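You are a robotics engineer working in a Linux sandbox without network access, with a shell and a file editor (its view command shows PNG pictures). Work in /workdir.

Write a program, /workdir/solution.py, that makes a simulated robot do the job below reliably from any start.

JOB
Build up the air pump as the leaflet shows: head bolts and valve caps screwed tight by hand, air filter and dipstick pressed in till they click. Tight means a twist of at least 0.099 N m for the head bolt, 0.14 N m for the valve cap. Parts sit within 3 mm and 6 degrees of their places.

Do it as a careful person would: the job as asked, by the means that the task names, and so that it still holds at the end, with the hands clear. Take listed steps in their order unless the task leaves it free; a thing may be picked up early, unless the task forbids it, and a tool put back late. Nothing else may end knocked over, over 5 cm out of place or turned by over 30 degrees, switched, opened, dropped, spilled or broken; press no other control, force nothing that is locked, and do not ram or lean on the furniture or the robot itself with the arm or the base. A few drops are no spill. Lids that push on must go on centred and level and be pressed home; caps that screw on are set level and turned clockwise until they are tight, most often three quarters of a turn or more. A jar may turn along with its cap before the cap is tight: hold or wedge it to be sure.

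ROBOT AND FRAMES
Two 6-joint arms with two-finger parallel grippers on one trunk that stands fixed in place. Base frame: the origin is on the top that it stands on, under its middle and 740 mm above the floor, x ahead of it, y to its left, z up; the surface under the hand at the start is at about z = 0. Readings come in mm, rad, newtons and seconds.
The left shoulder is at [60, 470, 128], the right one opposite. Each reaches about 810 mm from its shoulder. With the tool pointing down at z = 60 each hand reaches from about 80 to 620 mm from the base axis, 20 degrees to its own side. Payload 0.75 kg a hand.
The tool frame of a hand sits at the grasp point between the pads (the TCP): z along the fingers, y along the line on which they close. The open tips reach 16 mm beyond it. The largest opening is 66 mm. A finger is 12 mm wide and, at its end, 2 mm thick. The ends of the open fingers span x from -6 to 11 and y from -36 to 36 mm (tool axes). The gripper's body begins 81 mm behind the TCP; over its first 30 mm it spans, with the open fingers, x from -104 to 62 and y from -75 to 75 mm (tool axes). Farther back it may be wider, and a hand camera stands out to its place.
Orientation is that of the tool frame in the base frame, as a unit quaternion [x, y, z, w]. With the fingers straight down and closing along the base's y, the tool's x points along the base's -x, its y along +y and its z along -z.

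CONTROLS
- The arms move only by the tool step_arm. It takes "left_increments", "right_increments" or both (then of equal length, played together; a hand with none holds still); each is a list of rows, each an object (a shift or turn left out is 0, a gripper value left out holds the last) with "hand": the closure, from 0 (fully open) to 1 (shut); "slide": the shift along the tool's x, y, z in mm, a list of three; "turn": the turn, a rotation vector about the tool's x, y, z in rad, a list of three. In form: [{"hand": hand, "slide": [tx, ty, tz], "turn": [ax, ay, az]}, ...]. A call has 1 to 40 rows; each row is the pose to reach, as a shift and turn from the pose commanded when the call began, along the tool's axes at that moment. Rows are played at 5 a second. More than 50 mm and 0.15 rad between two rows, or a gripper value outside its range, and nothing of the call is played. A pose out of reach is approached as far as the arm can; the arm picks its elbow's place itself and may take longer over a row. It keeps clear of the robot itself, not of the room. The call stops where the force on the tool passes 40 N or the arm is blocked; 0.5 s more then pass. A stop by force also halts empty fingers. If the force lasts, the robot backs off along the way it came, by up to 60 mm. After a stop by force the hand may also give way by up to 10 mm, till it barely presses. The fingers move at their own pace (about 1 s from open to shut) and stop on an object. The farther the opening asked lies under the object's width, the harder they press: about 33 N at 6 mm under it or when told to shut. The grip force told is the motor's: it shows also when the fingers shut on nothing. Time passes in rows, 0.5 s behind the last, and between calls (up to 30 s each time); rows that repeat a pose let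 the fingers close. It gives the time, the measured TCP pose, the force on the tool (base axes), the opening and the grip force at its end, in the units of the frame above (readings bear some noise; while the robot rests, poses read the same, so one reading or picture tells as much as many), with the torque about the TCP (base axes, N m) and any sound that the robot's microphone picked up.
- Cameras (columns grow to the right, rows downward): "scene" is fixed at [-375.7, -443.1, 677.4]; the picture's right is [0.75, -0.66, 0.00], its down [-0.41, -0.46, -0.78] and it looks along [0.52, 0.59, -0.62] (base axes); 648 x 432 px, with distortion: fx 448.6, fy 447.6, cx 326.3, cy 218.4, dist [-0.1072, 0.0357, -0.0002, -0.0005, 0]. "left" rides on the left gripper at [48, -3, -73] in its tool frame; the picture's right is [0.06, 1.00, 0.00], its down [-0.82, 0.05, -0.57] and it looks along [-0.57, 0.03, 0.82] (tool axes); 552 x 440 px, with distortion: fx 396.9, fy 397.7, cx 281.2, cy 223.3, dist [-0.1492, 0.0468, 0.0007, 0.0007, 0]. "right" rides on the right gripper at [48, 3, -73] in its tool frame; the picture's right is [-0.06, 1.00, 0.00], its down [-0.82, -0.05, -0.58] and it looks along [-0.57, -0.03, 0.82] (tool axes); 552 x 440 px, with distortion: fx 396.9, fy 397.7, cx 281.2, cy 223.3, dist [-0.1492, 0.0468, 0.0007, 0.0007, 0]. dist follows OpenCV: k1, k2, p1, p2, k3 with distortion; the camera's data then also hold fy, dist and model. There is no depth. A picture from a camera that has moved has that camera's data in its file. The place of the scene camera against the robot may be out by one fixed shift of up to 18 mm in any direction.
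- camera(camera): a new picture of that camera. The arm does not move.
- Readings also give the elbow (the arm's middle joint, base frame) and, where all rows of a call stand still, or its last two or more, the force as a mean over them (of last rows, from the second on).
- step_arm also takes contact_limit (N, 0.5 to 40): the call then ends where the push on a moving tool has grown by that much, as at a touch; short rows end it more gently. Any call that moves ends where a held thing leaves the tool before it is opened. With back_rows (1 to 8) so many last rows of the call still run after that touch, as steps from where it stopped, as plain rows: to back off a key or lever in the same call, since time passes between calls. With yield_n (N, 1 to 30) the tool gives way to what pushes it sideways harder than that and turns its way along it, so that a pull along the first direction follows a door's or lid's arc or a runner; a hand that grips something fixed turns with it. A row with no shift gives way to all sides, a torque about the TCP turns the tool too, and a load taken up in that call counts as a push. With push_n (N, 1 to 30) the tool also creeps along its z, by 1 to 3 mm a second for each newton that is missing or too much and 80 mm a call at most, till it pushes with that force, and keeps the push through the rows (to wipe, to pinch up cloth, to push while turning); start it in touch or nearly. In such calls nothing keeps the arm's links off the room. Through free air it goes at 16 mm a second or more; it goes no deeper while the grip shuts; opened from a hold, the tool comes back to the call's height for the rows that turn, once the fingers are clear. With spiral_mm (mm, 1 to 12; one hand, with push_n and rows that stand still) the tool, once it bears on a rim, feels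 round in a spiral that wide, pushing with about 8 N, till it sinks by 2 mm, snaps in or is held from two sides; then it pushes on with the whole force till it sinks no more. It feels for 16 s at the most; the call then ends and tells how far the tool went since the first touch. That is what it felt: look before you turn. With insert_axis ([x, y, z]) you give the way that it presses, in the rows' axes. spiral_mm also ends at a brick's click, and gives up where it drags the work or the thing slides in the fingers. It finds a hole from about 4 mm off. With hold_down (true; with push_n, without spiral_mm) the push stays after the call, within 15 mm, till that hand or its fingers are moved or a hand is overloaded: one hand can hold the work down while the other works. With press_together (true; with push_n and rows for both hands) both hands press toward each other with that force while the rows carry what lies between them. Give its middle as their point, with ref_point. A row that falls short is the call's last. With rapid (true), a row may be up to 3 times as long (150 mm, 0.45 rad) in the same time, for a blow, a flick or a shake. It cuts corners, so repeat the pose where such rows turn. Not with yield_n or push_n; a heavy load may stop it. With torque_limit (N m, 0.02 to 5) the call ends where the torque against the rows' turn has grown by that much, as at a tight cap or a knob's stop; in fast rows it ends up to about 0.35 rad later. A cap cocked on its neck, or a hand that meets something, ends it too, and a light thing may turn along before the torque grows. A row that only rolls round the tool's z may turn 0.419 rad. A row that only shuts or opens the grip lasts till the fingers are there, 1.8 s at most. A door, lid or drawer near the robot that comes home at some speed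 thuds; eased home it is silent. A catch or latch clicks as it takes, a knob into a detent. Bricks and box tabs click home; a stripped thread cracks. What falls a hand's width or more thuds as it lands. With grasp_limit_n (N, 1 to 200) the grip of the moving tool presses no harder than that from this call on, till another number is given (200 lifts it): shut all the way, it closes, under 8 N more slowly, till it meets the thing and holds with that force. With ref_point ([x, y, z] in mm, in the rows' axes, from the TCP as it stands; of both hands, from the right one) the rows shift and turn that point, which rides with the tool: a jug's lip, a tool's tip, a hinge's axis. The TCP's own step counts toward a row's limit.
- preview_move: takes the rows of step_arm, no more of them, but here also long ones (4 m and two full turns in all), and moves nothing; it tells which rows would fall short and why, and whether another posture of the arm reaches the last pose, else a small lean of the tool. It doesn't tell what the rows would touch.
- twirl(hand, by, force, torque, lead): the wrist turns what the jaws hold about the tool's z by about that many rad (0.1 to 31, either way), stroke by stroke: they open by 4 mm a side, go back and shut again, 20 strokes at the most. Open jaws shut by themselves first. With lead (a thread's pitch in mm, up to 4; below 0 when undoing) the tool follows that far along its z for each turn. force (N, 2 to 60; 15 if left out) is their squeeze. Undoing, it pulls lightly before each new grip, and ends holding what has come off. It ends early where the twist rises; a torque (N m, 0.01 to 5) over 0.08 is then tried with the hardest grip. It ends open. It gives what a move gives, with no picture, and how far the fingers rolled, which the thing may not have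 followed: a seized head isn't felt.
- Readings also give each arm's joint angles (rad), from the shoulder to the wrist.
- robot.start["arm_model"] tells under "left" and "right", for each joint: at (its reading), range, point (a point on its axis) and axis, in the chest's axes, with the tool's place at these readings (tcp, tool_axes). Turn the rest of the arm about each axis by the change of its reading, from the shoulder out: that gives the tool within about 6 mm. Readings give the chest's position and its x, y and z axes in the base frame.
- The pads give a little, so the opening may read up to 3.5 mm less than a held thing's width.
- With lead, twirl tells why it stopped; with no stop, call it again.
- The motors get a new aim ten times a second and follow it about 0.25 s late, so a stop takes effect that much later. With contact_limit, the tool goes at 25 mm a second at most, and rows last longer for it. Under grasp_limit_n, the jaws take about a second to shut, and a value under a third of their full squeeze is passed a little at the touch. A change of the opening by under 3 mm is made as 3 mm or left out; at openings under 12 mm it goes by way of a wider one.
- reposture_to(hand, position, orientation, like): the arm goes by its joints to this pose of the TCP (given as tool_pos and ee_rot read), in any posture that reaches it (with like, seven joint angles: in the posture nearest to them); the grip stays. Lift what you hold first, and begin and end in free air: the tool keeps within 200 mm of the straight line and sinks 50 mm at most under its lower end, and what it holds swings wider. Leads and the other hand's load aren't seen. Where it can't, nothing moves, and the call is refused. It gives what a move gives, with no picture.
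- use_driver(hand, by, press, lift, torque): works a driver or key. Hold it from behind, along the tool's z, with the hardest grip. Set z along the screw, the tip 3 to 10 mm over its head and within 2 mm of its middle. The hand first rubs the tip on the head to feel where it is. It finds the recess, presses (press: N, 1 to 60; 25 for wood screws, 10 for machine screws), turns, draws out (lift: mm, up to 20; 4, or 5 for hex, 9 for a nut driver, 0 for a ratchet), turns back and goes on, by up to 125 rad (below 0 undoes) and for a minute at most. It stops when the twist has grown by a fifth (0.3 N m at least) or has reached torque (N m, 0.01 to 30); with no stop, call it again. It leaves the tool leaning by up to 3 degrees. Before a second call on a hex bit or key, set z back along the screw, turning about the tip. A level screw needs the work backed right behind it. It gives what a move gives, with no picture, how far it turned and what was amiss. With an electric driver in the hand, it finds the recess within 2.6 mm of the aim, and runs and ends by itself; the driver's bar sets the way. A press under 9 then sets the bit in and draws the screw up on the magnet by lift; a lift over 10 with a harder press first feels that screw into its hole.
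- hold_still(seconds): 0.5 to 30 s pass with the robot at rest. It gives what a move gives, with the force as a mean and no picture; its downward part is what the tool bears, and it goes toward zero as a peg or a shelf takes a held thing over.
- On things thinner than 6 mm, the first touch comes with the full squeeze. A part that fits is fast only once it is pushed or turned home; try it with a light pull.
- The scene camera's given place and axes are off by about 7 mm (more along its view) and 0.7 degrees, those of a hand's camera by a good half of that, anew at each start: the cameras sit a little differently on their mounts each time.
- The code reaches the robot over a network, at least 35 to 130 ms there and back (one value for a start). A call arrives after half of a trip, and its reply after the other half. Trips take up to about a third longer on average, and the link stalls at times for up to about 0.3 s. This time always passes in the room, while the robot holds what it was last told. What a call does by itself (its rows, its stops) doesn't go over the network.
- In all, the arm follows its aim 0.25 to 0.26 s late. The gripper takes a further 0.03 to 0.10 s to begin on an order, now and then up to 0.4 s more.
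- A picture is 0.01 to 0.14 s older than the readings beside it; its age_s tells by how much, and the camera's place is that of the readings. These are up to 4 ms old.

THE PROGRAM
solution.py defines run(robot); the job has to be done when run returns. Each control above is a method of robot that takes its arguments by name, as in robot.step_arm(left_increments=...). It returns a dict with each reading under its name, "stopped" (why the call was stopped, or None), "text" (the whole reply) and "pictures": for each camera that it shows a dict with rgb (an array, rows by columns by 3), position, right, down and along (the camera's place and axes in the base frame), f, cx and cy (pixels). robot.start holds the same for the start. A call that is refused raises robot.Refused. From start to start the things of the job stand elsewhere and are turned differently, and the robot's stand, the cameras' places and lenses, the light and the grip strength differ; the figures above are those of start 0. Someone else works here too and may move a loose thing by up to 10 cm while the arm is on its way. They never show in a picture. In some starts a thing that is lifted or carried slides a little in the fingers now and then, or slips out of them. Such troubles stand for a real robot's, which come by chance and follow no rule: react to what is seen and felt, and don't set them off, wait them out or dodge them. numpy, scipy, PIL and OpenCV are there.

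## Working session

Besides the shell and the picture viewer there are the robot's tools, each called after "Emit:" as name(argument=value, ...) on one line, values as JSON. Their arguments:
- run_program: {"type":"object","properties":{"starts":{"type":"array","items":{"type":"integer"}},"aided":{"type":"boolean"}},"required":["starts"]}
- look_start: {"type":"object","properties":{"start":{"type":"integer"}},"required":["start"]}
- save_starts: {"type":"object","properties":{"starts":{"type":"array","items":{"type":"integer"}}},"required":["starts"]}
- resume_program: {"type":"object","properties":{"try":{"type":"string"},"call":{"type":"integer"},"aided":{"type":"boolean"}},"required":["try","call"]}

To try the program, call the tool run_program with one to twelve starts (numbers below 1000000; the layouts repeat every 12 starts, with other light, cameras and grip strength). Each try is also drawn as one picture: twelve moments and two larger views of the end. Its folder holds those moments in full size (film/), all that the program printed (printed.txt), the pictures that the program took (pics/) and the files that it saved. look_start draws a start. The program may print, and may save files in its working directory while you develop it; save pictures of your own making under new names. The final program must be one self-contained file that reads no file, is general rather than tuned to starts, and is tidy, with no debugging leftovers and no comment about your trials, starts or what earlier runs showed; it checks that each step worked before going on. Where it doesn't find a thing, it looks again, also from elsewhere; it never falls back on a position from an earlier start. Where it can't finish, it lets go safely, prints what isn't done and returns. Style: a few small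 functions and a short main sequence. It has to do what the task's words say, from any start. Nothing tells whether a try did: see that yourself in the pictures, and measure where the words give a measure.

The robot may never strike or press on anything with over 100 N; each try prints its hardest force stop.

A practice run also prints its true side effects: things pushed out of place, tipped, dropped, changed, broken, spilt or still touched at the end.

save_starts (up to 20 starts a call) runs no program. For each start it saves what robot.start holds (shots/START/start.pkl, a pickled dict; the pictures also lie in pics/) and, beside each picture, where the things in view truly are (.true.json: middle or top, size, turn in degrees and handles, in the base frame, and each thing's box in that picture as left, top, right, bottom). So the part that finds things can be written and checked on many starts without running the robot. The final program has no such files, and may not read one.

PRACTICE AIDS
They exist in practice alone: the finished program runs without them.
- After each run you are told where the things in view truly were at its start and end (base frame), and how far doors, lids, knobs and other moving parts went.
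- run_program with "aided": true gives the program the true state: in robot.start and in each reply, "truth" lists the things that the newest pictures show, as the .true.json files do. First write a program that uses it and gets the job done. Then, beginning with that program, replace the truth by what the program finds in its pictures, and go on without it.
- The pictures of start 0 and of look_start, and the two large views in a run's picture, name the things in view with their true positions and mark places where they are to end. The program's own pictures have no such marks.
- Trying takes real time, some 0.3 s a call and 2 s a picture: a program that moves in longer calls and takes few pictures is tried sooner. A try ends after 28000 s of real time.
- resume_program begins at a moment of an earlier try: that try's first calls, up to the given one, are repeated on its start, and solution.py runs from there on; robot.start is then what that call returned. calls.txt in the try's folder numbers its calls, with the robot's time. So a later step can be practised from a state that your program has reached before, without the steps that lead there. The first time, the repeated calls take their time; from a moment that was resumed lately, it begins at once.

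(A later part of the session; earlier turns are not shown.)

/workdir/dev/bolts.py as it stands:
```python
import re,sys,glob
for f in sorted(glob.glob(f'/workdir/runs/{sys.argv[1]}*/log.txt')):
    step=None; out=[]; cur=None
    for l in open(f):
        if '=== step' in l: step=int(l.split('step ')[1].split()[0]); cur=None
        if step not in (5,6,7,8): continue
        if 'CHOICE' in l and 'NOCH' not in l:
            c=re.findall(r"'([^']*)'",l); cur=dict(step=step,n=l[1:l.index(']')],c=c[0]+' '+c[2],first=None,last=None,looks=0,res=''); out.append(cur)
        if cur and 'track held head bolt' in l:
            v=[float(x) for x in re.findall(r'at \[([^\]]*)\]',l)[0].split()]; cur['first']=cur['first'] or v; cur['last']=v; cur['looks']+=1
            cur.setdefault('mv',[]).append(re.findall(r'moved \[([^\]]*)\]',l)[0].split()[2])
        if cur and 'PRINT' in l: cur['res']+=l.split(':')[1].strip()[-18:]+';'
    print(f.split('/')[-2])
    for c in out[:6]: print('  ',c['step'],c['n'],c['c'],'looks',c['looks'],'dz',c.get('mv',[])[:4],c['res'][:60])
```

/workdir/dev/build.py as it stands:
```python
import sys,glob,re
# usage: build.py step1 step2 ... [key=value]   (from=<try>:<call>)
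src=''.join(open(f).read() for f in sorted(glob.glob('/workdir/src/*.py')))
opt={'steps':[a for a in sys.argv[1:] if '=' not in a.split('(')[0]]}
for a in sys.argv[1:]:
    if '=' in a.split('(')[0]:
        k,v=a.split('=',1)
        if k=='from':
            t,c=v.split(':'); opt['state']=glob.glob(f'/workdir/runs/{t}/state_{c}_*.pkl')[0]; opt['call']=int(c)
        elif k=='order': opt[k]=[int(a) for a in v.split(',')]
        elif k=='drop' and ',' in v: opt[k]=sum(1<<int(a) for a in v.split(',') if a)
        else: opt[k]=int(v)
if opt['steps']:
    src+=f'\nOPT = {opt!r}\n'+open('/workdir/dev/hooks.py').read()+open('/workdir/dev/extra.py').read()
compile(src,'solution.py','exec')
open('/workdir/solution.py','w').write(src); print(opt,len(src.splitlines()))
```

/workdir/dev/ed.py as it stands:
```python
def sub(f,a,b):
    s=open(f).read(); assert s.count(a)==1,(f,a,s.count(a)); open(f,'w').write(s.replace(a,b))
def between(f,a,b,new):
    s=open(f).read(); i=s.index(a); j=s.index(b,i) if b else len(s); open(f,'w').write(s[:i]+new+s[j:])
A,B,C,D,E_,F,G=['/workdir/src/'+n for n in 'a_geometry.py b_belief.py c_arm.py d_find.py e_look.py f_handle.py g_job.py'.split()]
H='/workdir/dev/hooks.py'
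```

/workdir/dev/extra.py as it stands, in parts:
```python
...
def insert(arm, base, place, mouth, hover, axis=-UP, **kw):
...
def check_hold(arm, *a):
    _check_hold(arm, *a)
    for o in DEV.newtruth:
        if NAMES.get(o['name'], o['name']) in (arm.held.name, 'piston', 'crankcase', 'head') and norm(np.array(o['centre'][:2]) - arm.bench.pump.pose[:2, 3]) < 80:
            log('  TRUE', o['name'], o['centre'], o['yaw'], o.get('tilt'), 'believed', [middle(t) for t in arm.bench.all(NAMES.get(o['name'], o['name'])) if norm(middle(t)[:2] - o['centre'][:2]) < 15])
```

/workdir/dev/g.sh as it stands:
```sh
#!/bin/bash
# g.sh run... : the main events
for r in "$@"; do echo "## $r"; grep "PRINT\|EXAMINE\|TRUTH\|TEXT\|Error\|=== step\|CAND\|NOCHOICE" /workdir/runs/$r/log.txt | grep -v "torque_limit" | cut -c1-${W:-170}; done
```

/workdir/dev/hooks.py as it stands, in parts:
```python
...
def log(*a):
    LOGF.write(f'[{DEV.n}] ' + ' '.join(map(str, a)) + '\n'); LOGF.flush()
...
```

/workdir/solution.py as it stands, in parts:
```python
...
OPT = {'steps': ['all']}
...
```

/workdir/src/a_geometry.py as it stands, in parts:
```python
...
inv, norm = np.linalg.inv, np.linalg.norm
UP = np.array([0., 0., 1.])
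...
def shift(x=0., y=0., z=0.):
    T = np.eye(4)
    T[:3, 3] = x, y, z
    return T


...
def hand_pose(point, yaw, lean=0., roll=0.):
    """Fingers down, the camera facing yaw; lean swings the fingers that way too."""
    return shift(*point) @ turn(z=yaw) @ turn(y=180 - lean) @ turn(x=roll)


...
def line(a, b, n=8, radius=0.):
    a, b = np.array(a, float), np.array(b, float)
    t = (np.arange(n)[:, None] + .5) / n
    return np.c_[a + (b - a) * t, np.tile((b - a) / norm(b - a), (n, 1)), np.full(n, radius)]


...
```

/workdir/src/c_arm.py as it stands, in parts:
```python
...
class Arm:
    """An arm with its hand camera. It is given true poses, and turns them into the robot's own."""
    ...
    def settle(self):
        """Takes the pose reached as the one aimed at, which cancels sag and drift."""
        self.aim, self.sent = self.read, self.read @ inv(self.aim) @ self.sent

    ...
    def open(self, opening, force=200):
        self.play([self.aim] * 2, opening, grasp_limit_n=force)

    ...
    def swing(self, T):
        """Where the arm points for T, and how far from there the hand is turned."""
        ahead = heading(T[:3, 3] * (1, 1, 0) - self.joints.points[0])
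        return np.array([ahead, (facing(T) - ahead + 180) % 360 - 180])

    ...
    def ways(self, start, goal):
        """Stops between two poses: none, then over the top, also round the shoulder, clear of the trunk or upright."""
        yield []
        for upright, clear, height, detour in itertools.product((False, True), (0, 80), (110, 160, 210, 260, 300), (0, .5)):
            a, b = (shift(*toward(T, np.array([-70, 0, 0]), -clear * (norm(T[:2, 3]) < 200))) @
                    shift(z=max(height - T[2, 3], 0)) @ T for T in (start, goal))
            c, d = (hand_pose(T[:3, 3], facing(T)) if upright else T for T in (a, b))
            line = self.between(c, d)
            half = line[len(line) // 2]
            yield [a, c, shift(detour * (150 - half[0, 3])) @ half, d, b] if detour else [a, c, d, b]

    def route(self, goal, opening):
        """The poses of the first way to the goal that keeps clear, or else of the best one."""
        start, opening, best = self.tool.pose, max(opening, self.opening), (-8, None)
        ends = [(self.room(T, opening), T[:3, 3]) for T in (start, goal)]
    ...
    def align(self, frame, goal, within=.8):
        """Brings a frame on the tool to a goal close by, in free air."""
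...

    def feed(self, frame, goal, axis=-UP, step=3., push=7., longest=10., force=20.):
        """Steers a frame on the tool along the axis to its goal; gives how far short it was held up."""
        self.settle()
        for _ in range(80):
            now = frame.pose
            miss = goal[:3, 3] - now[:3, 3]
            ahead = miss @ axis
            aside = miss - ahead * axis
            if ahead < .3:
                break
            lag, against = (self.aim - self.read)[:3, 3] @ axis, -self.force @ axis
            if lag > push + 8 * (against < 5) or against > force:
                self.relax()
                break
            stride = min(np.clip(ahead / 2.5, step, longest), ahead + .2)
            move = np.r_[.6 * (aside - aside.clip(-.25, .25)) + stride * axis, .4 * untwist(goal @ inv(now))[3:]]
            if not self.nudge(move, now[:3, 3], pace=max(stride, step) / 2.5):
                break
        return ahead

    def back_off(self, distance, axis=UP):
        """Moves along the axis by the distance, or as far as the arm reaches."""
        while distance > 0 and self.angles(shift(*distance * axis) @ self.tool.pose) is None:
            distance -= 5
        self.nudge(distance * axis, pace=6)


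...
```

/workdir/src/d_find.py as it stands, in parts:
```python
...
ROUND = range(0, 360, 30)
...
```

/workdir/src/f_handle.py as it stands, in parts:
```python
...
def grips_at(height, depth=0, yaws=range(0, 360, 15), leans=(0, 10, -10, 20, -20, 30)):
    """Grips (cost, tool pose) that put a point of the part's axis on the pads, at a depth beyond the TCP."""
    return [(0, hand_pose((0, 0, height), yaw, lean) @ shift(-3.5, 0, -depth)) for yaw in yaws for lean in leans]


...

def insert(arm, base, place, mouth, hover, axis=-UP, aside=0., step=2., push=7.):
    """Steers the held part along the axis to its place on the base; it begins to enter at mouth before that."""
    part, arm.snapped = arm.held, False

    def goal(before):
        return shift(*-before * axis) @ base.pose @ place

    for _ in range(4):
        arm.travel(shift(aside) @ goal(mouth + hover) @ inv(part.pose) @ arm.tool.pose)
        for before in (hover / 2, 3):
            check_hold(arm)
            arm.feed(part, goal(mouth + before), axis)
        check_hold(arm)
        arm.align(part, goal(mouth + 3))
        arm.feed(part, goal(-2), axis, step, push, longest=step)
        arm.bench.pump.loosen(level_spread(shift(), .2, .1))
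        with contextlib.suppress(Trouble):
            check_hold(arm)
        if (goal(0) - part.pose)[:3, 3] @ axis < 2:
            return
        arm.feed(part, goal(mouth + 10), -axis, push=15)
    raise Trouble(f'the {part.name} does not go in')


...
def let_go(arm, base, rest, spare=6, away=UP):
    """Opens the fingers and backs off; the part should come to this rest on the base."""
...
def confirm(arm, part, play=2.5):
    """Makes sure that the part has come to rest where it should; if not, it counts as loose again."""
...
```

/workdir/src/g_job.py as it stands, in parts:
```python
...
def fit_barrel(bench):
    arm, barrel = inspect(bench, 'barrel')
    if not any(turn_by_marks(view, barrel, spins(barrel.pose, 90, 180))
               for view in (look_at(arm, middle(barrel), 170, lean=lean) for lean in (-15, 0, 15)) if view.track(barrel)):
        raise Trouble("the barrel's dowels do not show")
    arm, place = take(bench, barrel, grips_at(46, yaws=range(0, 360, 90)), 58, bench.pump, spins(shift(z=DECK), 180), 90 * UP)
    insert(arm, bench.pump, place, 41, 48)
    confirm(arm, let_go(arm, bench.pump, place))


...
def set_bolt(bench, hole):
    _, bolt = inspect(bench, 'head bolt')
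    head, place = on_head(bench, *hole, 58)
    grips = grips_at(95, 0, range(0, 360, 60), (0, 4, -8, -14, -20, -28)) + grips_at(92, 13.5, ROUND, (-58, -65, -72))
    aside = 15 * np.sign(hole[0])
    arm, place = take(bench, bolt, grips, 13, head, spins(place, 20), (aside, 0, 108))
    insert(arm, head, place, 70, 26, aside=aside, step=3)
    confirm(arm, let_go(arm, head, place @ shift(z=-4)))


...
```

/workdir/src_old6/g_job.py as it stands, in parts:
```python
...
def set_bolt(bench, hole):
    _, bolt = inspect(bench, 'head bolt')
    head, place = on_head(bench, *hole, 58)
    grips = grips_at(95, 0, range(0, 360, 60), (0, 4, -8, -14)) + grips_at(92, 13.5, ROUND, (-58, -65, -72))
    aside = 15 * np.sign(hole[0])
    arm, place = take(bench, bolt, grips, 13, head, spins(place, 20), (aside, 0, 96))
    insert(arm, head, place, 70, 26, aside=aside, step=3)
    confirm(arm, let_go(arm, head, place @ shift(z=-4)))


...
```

```bash
cd /workdir && cp -r src src_old7 && cat > /tmp/e.py <<'EOF'
exec(open('/workdir/dev/ed.py').read())
sub(C,'''    def feed(self, frame, goal, axis=-UP, step=3., push=7., longest=10., force=20.):
        """Steers a frame on the tool along the axis to its goal; gives how far short it was held up."""
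        self.settle()
        for _ in range(80):
''','''    def feed(self, frame, goal, axis=-UP, step=3., push=7., longest=10., force=20., gate=np.inf):
        """Steers a frame on the tool along the axis to its goal; gives how far short it was held up.

        While more than gate is left to go, it moves on only when it is well in line.
        """
        self.settle()
        for count in range(100):
''')
sub(C,'''            stride = min(np.clip(ahead / 2.5, step, longest), ahead + .2)
''','''            waits = ahead > gate and norm(aside) > .7 and count < 25
            stride = 0 if waits else min(np.clip(ahead / 2.5, step, longest), ahead + .2)
''')
sub(C,'''        """Stops between two poses: none, then over the top, also round the shoulder, clear of the trunk or upright."""
''','''        """Stops between two poses: none, then over the top, also round the shoulder, clear of the trunk or upright."""
''')
sub(C,'''            yield [a, c, shift(detour * (150 - half[0, 3])) @ half, d, b] if detour else [a, c, d, b]
''','''            yield [a, c, shift(detour * (150 - half[0, 3])) @ half, d, b] if detour else [a, c, d, b]
            if upright and not detour:
                low = min((c, d), key=lambda T: T[2, 3])
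                yield [a, *(hand_pose(low[:3, 3], self.swing(low)[0] + self.swing(T)[1]) for T in (a, b)), b]
''')
sub(F,'''def insert(arm, base, place, mouth, hover, axis=-UP, aside=0., step=2., push=7.):''','''def insert(arm, base, place, mouth, hover, axis=-UP, aside=0., step=2., push=7., remedy=lambda: None):''')
sub(F,'''        for before in (hover / 2, 3):
            check_hold(arm)
            arm.feed(part, goal(mouth + before), axis)
        check_hold(arm)
        arm.align(part, goal(mouth + 3))
        arm.feed(part, goal(-2), axis, step, push, longest=step)
''','''        for before in (hover / 2, 4):
            check_hold(arm)
            arm.feed(part, goal(mouth + before), axis)
        check_hold(arm)
        arm.feed(part, goal(-2), axis, step, push, longest=step, gate=mouth + 2.5)
''')
sub(F,'''        arm.feed(part, goal(mouth + 10), -axis, push=15)
''','''        arm.feed(part, goal(mouth + 10), -axis, push=15)
        remedy()
''')
sub(G,'''    insert(arm, bench.pump, place, 41, 48)
    confirm(arm, let_go(arm, bench.pump, place))
''','''    insert(arm, bench.pump, place, 41, 48, remedy=lambda: level_piston(arm, place))
    confirm(arm, let_go(arm, bench.pump, place))


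def level_piston(arm, place):
    """A piston that has rocked on its pin comes level again under the flat foot of the held barrel."""
    beside = arm.bench.pump.pose @ shift(y=9) @ place
    arm.align(arm.held, shift(z=52) @ beside)
    arm.feed(arm.held, shift(z=40.5) @ beside, step=2, push=5, longest=2)
    arm.back_off(12)
''')
sub(G,'''    grips = grips_at(95, 0, range(0, 360, 60), (0, 4, -8, -14, -20, -28)) + grips_at(92, 13.5, ROUND, (-58, -65, -72))
''','''    grips = [(cost, G) for lean, cost in ((0, 0), (4, 0), (-8, 0), (-14, 0), (-17, 2), (-20, 5))
             for _, G in grips_at(95, 0, range(0, 360, 60), [lean])] + grips_at(92, 13.5, ROUND, (-58, -65, -72))
''')
sub(G,'(aside, 0, 108)','(aside, 0, 96)')
EOF
python3 /tmp/e.py && python3 dev/bolts.py 046 2>&1 | tail -60; ls runs | tail -30
```

```text
046_start36
   5 604 3.6/-60/28 6.1/-158/28 looks 4 dz ['-3.21', '-0.31', '-0.29', '-0.07'] 
   6 680 10.2/-6/4 8.4/18/4 looks 8 dz ['-3.12', '-2.61', '-1.80', '-8.37'] 
   7 784 15.0/-2/20 7.9/158/20 looks 4 dz ['-0.04', '-0.02', '-0.02', '0.10'] 
   8 869 15.0/3/8 9.4/143/8 looks 4 dz ['0.00', '0.09', '0.08', '0.01'] 
046_start37
046_start38
   5 694 11.7/-5/28 8.6/-137/28 looks 8 dz ['-2.59', '-0.29', '-0.11', '0.10'] 
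   6 796 10.2/-3/4 9.1/39/4 looks 4 dz ['0.16', '0.10', '0.08', '0.19'] 
   7 869 13.7/0/14 8.6/158/14 looks 4 dz ['0.10', '-0.11', '-0.08', '0.04'] 
   8 943 15.0/3/4 8.4/4/4 looks 4 dz ['0.20', '0.16', '0.04', '0.24'] 
046_start39
   5 486 11.0/-6/28 8.6/-137/28 looks 16 dz ['-1.98', '-0.24', '-0.11', '-0.37'] does not sit right;
   5 668 3.7/-54/28 0.3/123/28 looks 1 dz ['-5.87'] finds no clear way;
   5 717 11.0/-4/28 0.6/123/28 looks 17 dz ['0.39', '0.02', '-0.02', '-2.79'] olt does not go in;
   5 883 3.6/-59/28 0.2/123/28 looks 1 dz ['-6.00'] finds no clear way;
   5 932 1.0/76/3 8.0/-6/0 looks 4 dz ['0.41', '0.15', '0.04', '0.11'] 
   6 1262 5.3/12/4 6.6/-2/4 looks 4 dz ['-0.73', '-0.04', '-0.02', '-0.12'] 
046_start40
   5 496 11.2/-6/28 8.6/-137/28 looks 4 dz ['-3.03', '-0.50', '-0.25', '0.01'] 
   6 573 10.2/-3/4 8.4/19/4 looks 4 dz ['0.17', '0.04', '0.00', '-0.22'] 
   7 657 12.9/-0/20 7.7/158/20 looks 4 dz ['0.25', '0.01', '0.01', '0.09'] 
   8 736 15.0/3/8 8.4/144/8 looks 0 dz [] lt has slipped out;
   8 840 15.0/-22/8 8.3/143/8 looks 4 dz ['0.45', '0.22', '0.14', '0.16'] 
046_start41
   5 461 4.6/-5/14 6.7/-158/14 looks 4 dz ['-0.04', '-0.26', '-0.11', '-0.26'] 
   6 540 10.2/-2/4 9.1/38/4 looks 4 dz ['-0.02', '0.04', '0.07', '0.18'] 
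   7 620 15.0/-7/20 7.9/157/20 looks 4 dz ['0.02', '0.03', '-0.03', '-0.06'] 
   8 702 15.0/2/4 8.4/3/4 looks 4 dz ['0.15', '0.09', '-0.03', '0.13'] 
046_start42
   5 456 10.9/-6/28 8.6/-138/28 looks 4 dz ['-4.81', '-0.15', '-0.11', '0.47'] 
   6 541 9.2/5/4 8.4/18/4 looks 4 dz ['0.71', '0.23', '0.13', '0.56'] 
   7 625 13.0/-119/20 7.9/158/20 looks 1 dz ['-0.37'] finds no clear way;
   7 679 13.3/-3/20 7.9/158/20 looks 17 dz ['1.10', '-0.17', '-0.11', '-0.05'] olt does not go in;
   7 842 5.3/1/14 5.2/-162/14 looks 4 dz ['0.31', '0.08', '0.05', '0.03'] 
046_start43
   5 453 2.8/-1/20 5.6/162/20 looks 4 dz ['0.28', '0.10', '0.07', '0.30'] 
   6 536 10.2/-6/4 8.4/18/4 looks 4 dz ['0.16', '0.01', '-0.00', '0.16'] 
   7 615 15.0/3/20 7.7/157/20 looks 4 dz ['0.09', '0.01', '0.01', '0.07'] 
   8 699 15.0/-4/4 8.4/3/4 looks 4 dz ['0.26', '0.05', '-0.10', '0.13'] 
046_start44
   5 474 4.9/-4/14 6.4/161/14 looks 4 dz ['-0.34', '-0.07', '-0.11', '0.15'] 
   6 560 10.2/-1/4 9.1/37/4 looks 4 dz ['0.10', '0.18', '0.18', '0.10'] 
   7 640 15.0/-6/20 7.9/157/20 looks 4 dz ['-0.01', '-0.06', '-0.05', '0.07'] 
   8 723 15.0/2/4 8.4/2/4 looks 4 dz ['-0.01', '0.09', '0.14', '0.39'] 
046_start45
   5 568 3.7/-60/28 6.1/-158/28 looks 17 dz ['-3.09', '-4.27', '-0.39', '-0.16'] olt does not go in;
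   5 739 11.3/-6/28 8.6/-138/28 looks 17 dz ['-2.54', '-0.50', '-0.27', '-0.03'] olt does not go in;
   5 907 10.6/-117/28 8.6/-138/28 looks 17 dz ['-2.99', '-0.34', '-0.27', '-4.30'] olt does not go in;
   5 1088 3.7/-64/28 6.1/-158/28 looks 17 dz ['-3.25', '-0.46', '-4.02', '-0.32'] olt does not go in;s not where it was;s not where it was;s n
046_start46
046_start47
042_start25
042_start26
042_start27
042_start28
042_start29
042_start30
042_start31
042_start32
042_start33
042_start34
042_start35
043_start26
044_start24
045_start31
046_start36
046_start37
046_start38
046_start39
046_start40
046_start41
046_start42
046_start43
046_start44
046_start45
046_start46
046_start47
047_start37
048_start46
049_start46
050_start46
```

```bash
cd /workdir && python3 dev/bolts.py 042 2>&1 | tail -70; diff src_old6/g_job.py src/g_job.py
```

```text
042_start24
   5 499 12.0/-6/14 6.4/163/14 looks 4 dz ['0.01', '-0.06', '0.06', '-0.17'] 
   6 586 8.7/3/4 8.4/19/4 looks 4 dz ['0.31', '0.04', '0.08', '0.20'] 
   7 671 13.6/-119/14 8.6/158/14 looks 4 dz ['0.07', '0.09', '0.15', '0.05'] 
   8 753 15.0/-3/4 8.3/4/4 looks 4 dz ['0.62', '0.11', '0.02', '0.13'] finds no clear way;e end of its reach;e end of its reach;e e
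042_start25
   5 458 4.8/3/14 6.4/162/14 looks 4 dz ['-0.65', '-0.21', '-0.22', '-0.09'] 
   6 538 9.0/0/4 8.4/18/4 looks 4 dz ['-0.54', '-0.17', '-0.08', '-0.03'] 
   7 613 13.8/-6/14 8.6/158/14 looks 4 dz ['-0.16', '-0.07', '-0.03', '0.02'] 
   8 695 15.0/-3/4 9.5/-36/4 looks 8 dz ['-0.05', '0.09', '0.14', '-0.02'] 
042_start26
042_start27
   5 513 4.8/-4/14 6.7/-157/14 looks 4 dz ['0.03', '-0.10', '-0.10', '0.19'] 
   6 595 15.0/-6/0 9.9/38/0 looks 8 dz ['-0.12', '0.03', '-0.01', '-1.35'] 
   7 707 13.3/0/14 8.6/157/14 looks 4 dz ['-0.20', '0.07', '0.10', '0.06'] 
   8 788 15.0/4/4 8.4/2/4 looks 4 dz ['0.16', '-0.06', '-0.13', '-0.30'] 
042_start28
   5 460 4.9/1/14 6.4/163/14 looks 4 dz ['-0.08', '-0.07', '-0.01', '0.13'] 
   6 546 11.1/-5/0 9.9/39/0 looks 4 dz ['-0.26', '0.01', '0.02', '0.32'] 
   7 627 15.0/-2/14 8.6/158/14 looks 8 dz ['-0.02', '0.07', '-0.02', '-0.00'] 
   8 753 15.0/4/4 8.4/4/4 looks 4 dz ['0.18', '0.19', '-0.02', '0.34'] 
042_start29
   5 454 4.6/1/14 6.7/-159/14 looks 8 dz ['0.12', '-0.23', '-0.08', '0.03'] 
   6 570 9.1/-4/4 9.1/37/4 looks 4 dz ['0.25', '0.00', '-0.03', '0.09'] 
   7 648 15.0/-7/14 8.6/156/14 looks 4 dz ['-0.08', '-0.05', '-0.01', '-0.00'] 
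   8 726 15.0/-1/4 8.4/2/4 looks 4 dz ['0.42', '-0.02', '0.25', '0.03'] 
042_start30
   5 453 13.8/-5/14 6.4/162/14 looks 4 dz ['0.23', '-0.02', '0.01', '0.03'] 
   6 536 9.0/-1/4 8.4/18/4 looks 4 dz ['0.01', '0.12', '0.07', '0.04'] 
   7 611 15.0/3/14 8.6/157/14 looks 4 dz ['0.30', '-0.07', '0.07', '-0.15'] 
   8 690 15.0/-3/4 8.4/3/4 looks 4 dz ['0.17', '0.04', '0.01', '0.42'] 
042_start31
   5 570 5.0/-4/14 6.4/161/14 looks 12 dz ['-0.27', '-0.06', '0.00', '0.14'] 
   6 717 15.0/-7/0 9.9/37/0 looks 16 dz ['-0.29', '-0.07', '-0.01', '-0.06'] olt does not go in;e end of its reach;e end of its reach;e e
042_start32
042_start33
   5 577 13.7/-7/14 6.7/-158/14 looks 4 dz ['-2.23', '-0.03', '-0.08', '-0.12'] 
   6 654 9.2/-1/4 9.1/38/4 looks 8 dz ['0.30', '-0.10', '-0.08', '0.70'] 
   7 758 15.0/3/14 8.6/157/14 looks 4 dz ['-0.51', '-0.20', '-0.04', '-0.02'] 
   8 842 15.0/-4/4 8.4/3/4 looks 4 dz ['0.30', '-0.02', '-0.05', '-0.61'] 
042_start34
   5 498 5.0/4/14 6.4/162/14 looks 4 dz ['0.48', '0.01', '0.19', '0.05'] 
   6 581 10.2/-6/4 9.1/38/4 looks 4 dz ['0.55', '0.12', '0.01', '0.17'] 
   7 656 13.8/-120/14 8.6/158/14 looks 4 dz ['0.28', '0.11', '0.09', '0.33'] 
   8 738 15.0/-3/4 8.4/4/4 looks 4 dz ['0.59', '0.14', '0.08', '0.14'] 
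042_start35
   5 531 7.9/19/0 7.9/25/0 looks 8 dz ['0.00', '-0.05', '0.04', '0.05'] 
   6 630 7.9/12/0 8.0/21/0 looks 4 dz ['0.11', '0.01', '0.01', '0.07'] 
   7 710 8.2/7/0 7.9/-0/0 looks 8 dz ['0.31', '0.03', '-0.01', '0.19'] 
   8 815 15.0/3/0 8.9/-13/0 looks 4 dz ['-0.05', '-0.06', '-0.10', '0.21'] 
41c41
<     insert(arm, pump, place, 20.5, 35, axis, step=1.5)
---
>     insert(arm, pump, place, 20.5, 35, axis, step=1.5, push=4)
71c71
<     insert(arm, bench.pump, place, 41, 48)
---
>     insert(arm, bench.pump, place, 41, 48, remedy=lambda: level_piston(arm, place))
74a75,82
> def level_piston(arm, place):
>     """A piston that has rocked on its pin comes level again under the flat foot of the held barrel."""
>     beside = arm.bench.pump.pose @ shift(y=9) @ place
>     arm.align(arm.held, shift(z=52) @ beside)
>     arm.feed(arm.held, shift(z=40.5) @ beside, step=2, push=5, longest=2)
>     arm.back_off(12)
> 
> 
95c103,104
<     grips = grips_at(95, 0, range(0, 360, 60), (0, 4, -8, -14)) + grips_at(92, 13.5, ROUND, (-58, -65, -72))
---
>     grips = [(cost, G) for lean, cost in ((0, 0), (4, 0), (-8, 0), (-14, 0), (-17, 2), (-20, 5))
>              for _, G in grips_at(95, 0, range(0, 360, 60), [lean])] + grips_at(92, 13.5, ROUND, (-58, -65, -72))
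183a193
>     bench.tried.clear()
```

```bash
cd /workdir && cat >> dev/extra.py <<'EOF'
if OPT.get('skew'):
    _feed, SKEWED = Arm.feed, []
    def feed(s, frame, goal, *a, **kw):
        if 'gate' in kw and frame.name == 'barrel' and len(SKEWED) < 1:
            SKEWED.append(1); goal = shift(OPT['skew'] / 10) @ goal; log('PRINT dev skew')
        return _feed(s, frame, goal, *a, **kw)
    Arm.feed = feed
EOF
python3 dev/build.py all from=046_start46:301 until=7 skew=20 clock=6000
```

```text
{'steps': ['all'], 'state': '/workdir/runs/046_start46/state_301_3.pkl', 'call': 301, 'until': 7, 'skew': 20, 'clock': 6000} 1910
```

Emit:
resume_program(try="046_start46", call=301, aided=true)

```text
start 46: the program ran to its end; ended at 900 s after 481 calls; force stops 0; side effects: none; picture: runs/051_start46/film.png
truly, at the start (base frame, mm): piston middle [17.0, 200.0, 17.0], turned -59.0 degrees; piston pin middle [25.0, -100.0, 21.0], turned 1.0 degrees; cylinder barrel middle [12.0, 298.0, 28.0], turned -59.0 degrees; cylinder head middle [123.0, 209.0, 14.0], turned -96.0 degrees; brass valve middle [62.0, -54.0, 7.0], turned -82.0 degrees; valve spring middle [-20.0, -118.0, 8.0], turned -128.0 degrees; brass valve middle [134.0, -251.0, 7.0], turned -102.0 degrees; valve spring middle [34.0, -253.0, 8.0], turned -94.0 degrees; head bolt middle [210.0, -131.0, 57.0], turned -90.0 degrees; head bolt middle [210.0, -167.0, 57.0], turned -90.0 degrees; head bolt middle [210.0, -203.0, 57.0], turned -90.0 degrees; head bolt middle [210.0, -239.0, 57.0], turned -90.0 degrees; valve cap middle [91.0, -112.0, 11.0], turned -90.0 degrees; valve cap middle [144.0, -117.0, 11.0], turned -68.0 degrees; air filter middle [220.0, 336.0, 50.0], turned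 -90.0 degrees; dipstick middle [220.0, 274.0, 26.0], turned -90.0 degrees
truly, at the end (base frame, mm): cylinder barrel middle [155.0, 50.0, 86.0], turned -91.0 degrees; cylinder head middle [155.0, 49.0, 122.0], turned -91.0 degrees; brass valve middle [62.0, -54.0, 7.0], turned -82.0 degrees; valve spring middle [-20.0, -118.0, 8.0], turned -128.0 degrees; brass valve middle [134.0, -251.0, 7.0], turned -102.0 degrees; valve spring middle [34.0, -253.0, 8.0], turned -94.0 degrees; head bolt middle [177.0, 72.0, 105.0], turned 89.0 degrees; head bolt middle [210.0, -167.0, 57.0], turned -90.0 degrees; head bolt middle [210.0, -203.0, 57.0], turned -90.0 degrees; head bolt middle [133.0, 28.0, 106.0], turned -40.0 degrees; valve cap middle [91.0, -112.0, 11.0], turned -90.0 degrees; valve cap middle [144.0, -117.0, 11.0], turned -68.0 degrees; air filter middle [220.0, 336.0, 50.0], turned -90.0 degrees; dipstick middle [220.0, 274.0, 26.0], turned -90.0 degrees; crankcase middle [147.0, 50.0, 46.0], turned -90.0 degrees; leaflet middle [426.0, 76.0, 133.0], turned -89.0 degrees
```

```bash
cd /workdir && W=140 dev/g.sh 051_start46; grep -n "TRUE piston\|skew" runs/051_start46/log.txt | head -30
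```

```text
## 051_start46
[301] === step 3 fit_barrel () clock 382 real 0 cpu 1
[352] PRINT dev skew
[555] TRUTH barrel [([155.0, 50.0, 86.0], -90.0, 0, [58.0, 114.0])]
[555] === step 4 fit_head () clock 653 real 421 cpu 15
[622] TRUTH head [([155.0, 49.0, 122.0], -90.0, 0, [108.0, 136.0])]
[622] === step 5 set_bolt ((22, 22),) clock 718 real 527 cpu 20
[701] TRUTH head bolt [([177.0, 72.0, 105.0], 89.0, 0, [53.0, 157.0])]
[701] === step 6 set_bolt ((-22, -22),) clock 810 real 734 cpu 27
[782] TRUTH head bolt [([177.0, 72.0, 105.0], 89.0, 0, [53.0, 157.0]), ([133.0, 28.0, 106.0], -40.0, 0, [54.0, 158.0])]
38:[339]   TRUE piston [155.0, 50.0, 82.0] -90.0 0 believed [array([154.54,  54.56,  81.87])]
51:[346]   TRUE piston [155.0, 50.0, 82.0] -90.0 0 believed [array([154.53,  54.57,  81.86])]
63:[352]   TRUE piston [155.0, 50.0, 82.0] -90.0 0 believed [array([154.53,  54.55,  81.85])]
65:[352] PRINT dev skew
81:[364]   TRUE piston [155.0, 50.0, 83.0] -90.0 12 believed [array([154.52,  54.53,  81.85])]
115:[392]   TRUE piston [154.0, 50.0, 82.0] -90.0 0 believed [array([154.49,  54.54,  81.84])]
128:[399]   TRUE piston [154.0, 50.0, 82.0] -90.0 0 believed [array([154.50,  54.56,  81.84])]
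140:[405]   TRUE piston [154.0, 50.0, 82.0] -90.0 0 believed [array([154.49,  54.55,  81.83])]
177:[435]   TRUE piston [155.0, 50.0, 82.0] -90.0 0 believed [array([154.51,  54.54,  81.83])]
209:[461]   TRUE piston [155.0, 50.0, 82.0] -90.0 0 believed [array([154.50,  54.59,  81.82])]
221:[467]   TRUE piston [155.0, 50.0, 82.0] -90.0 0 believed [array([154.52,  54.61,  81.81])]
233:[473]   TRUE piston [155.0, 50.0, 82.0] -90.0 0 believed [array([154.54,  54.61,  81.81])]
252:[487]   TRUE piston [155.0, 50.0, 83.0] -90.0 12 believed [array([154.55,  54.64,  81.80])]
280:[510]   TRUE piston [155.0, 50.0, 82.0] -90.0 0 believed [array([154.52,  54.59,  81.81])]
293:[517]   TRUE piston [155.0, 50.0, 82.0] -90.0 0 believed [array([154.53,  54.62,  81.81])]
304:[522]   TRUE piston [155.0, 50.0, 82.0] -90.0 0 believed [array([154.54,  54.60,  81.80])]
340:[551]   TRUE piston [155.0, 50.0, 82.0] -90.0 0 believed [array([154.55,  54.63,  81.79])]
379:[590]   TRUE piston [155.0, 50.0, 82.0] -90.0 0 believed [array([154.55,  54.55,  81.84])]
391:[598]   TRUE piston [155.0, 50.0, 82.0] -90.0 0 believed [array([154.55,  54.55,  81.84])]
402:[605]   TRUE piston [155.0, 50.0, 82.0] -90.0 0 believed [array([154.55,  54.55,  81.85])]
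419:[618]   TRUE piston [155.0, 50.0, 82.0] -90.0 0 believed [array([154.55,  54.55,  81.84])]
464:[659]   TRUE piston [155.0, 50.0, 82.0] -90.0 0 believed [array([154.50,  54.48,  81.89])]
475:[663]   TRUE piston [155.0, 50.0, 82.0] -90.0 0 believed [array([154.49,  54.46,  81.88])]
486:[667]   TRUE piston [155.0, 50.0, 82.0] -90.0 0 believed [array([154.50,  54.44,  81.87])]
521:[697]   TRUE piston [155.0, 50.0, 82.0] -90.0 0 believed [array([154.55,  54.33,  81.86])]
568:[742]   TRUE piston [155.0, 50.0, 82.0] -90.0 0 believed [array([154.48,  54.36,  81.90])]
579:[746]   TRUE piston [155.0, 50.0, 82.0] -90.0 0 believed [array([154.48,  54.36,  81.89])]
590:[750]   TRUE piston [155.0, 50.0, 82.0] -90.0 0 believed [array([154.47,  54.35,  81.88])]
625:[778]   TRUE piston [155.0, 50.0, 82.0] -90.0 0 believed [array([154.16,  54.56,  81.93])]
```

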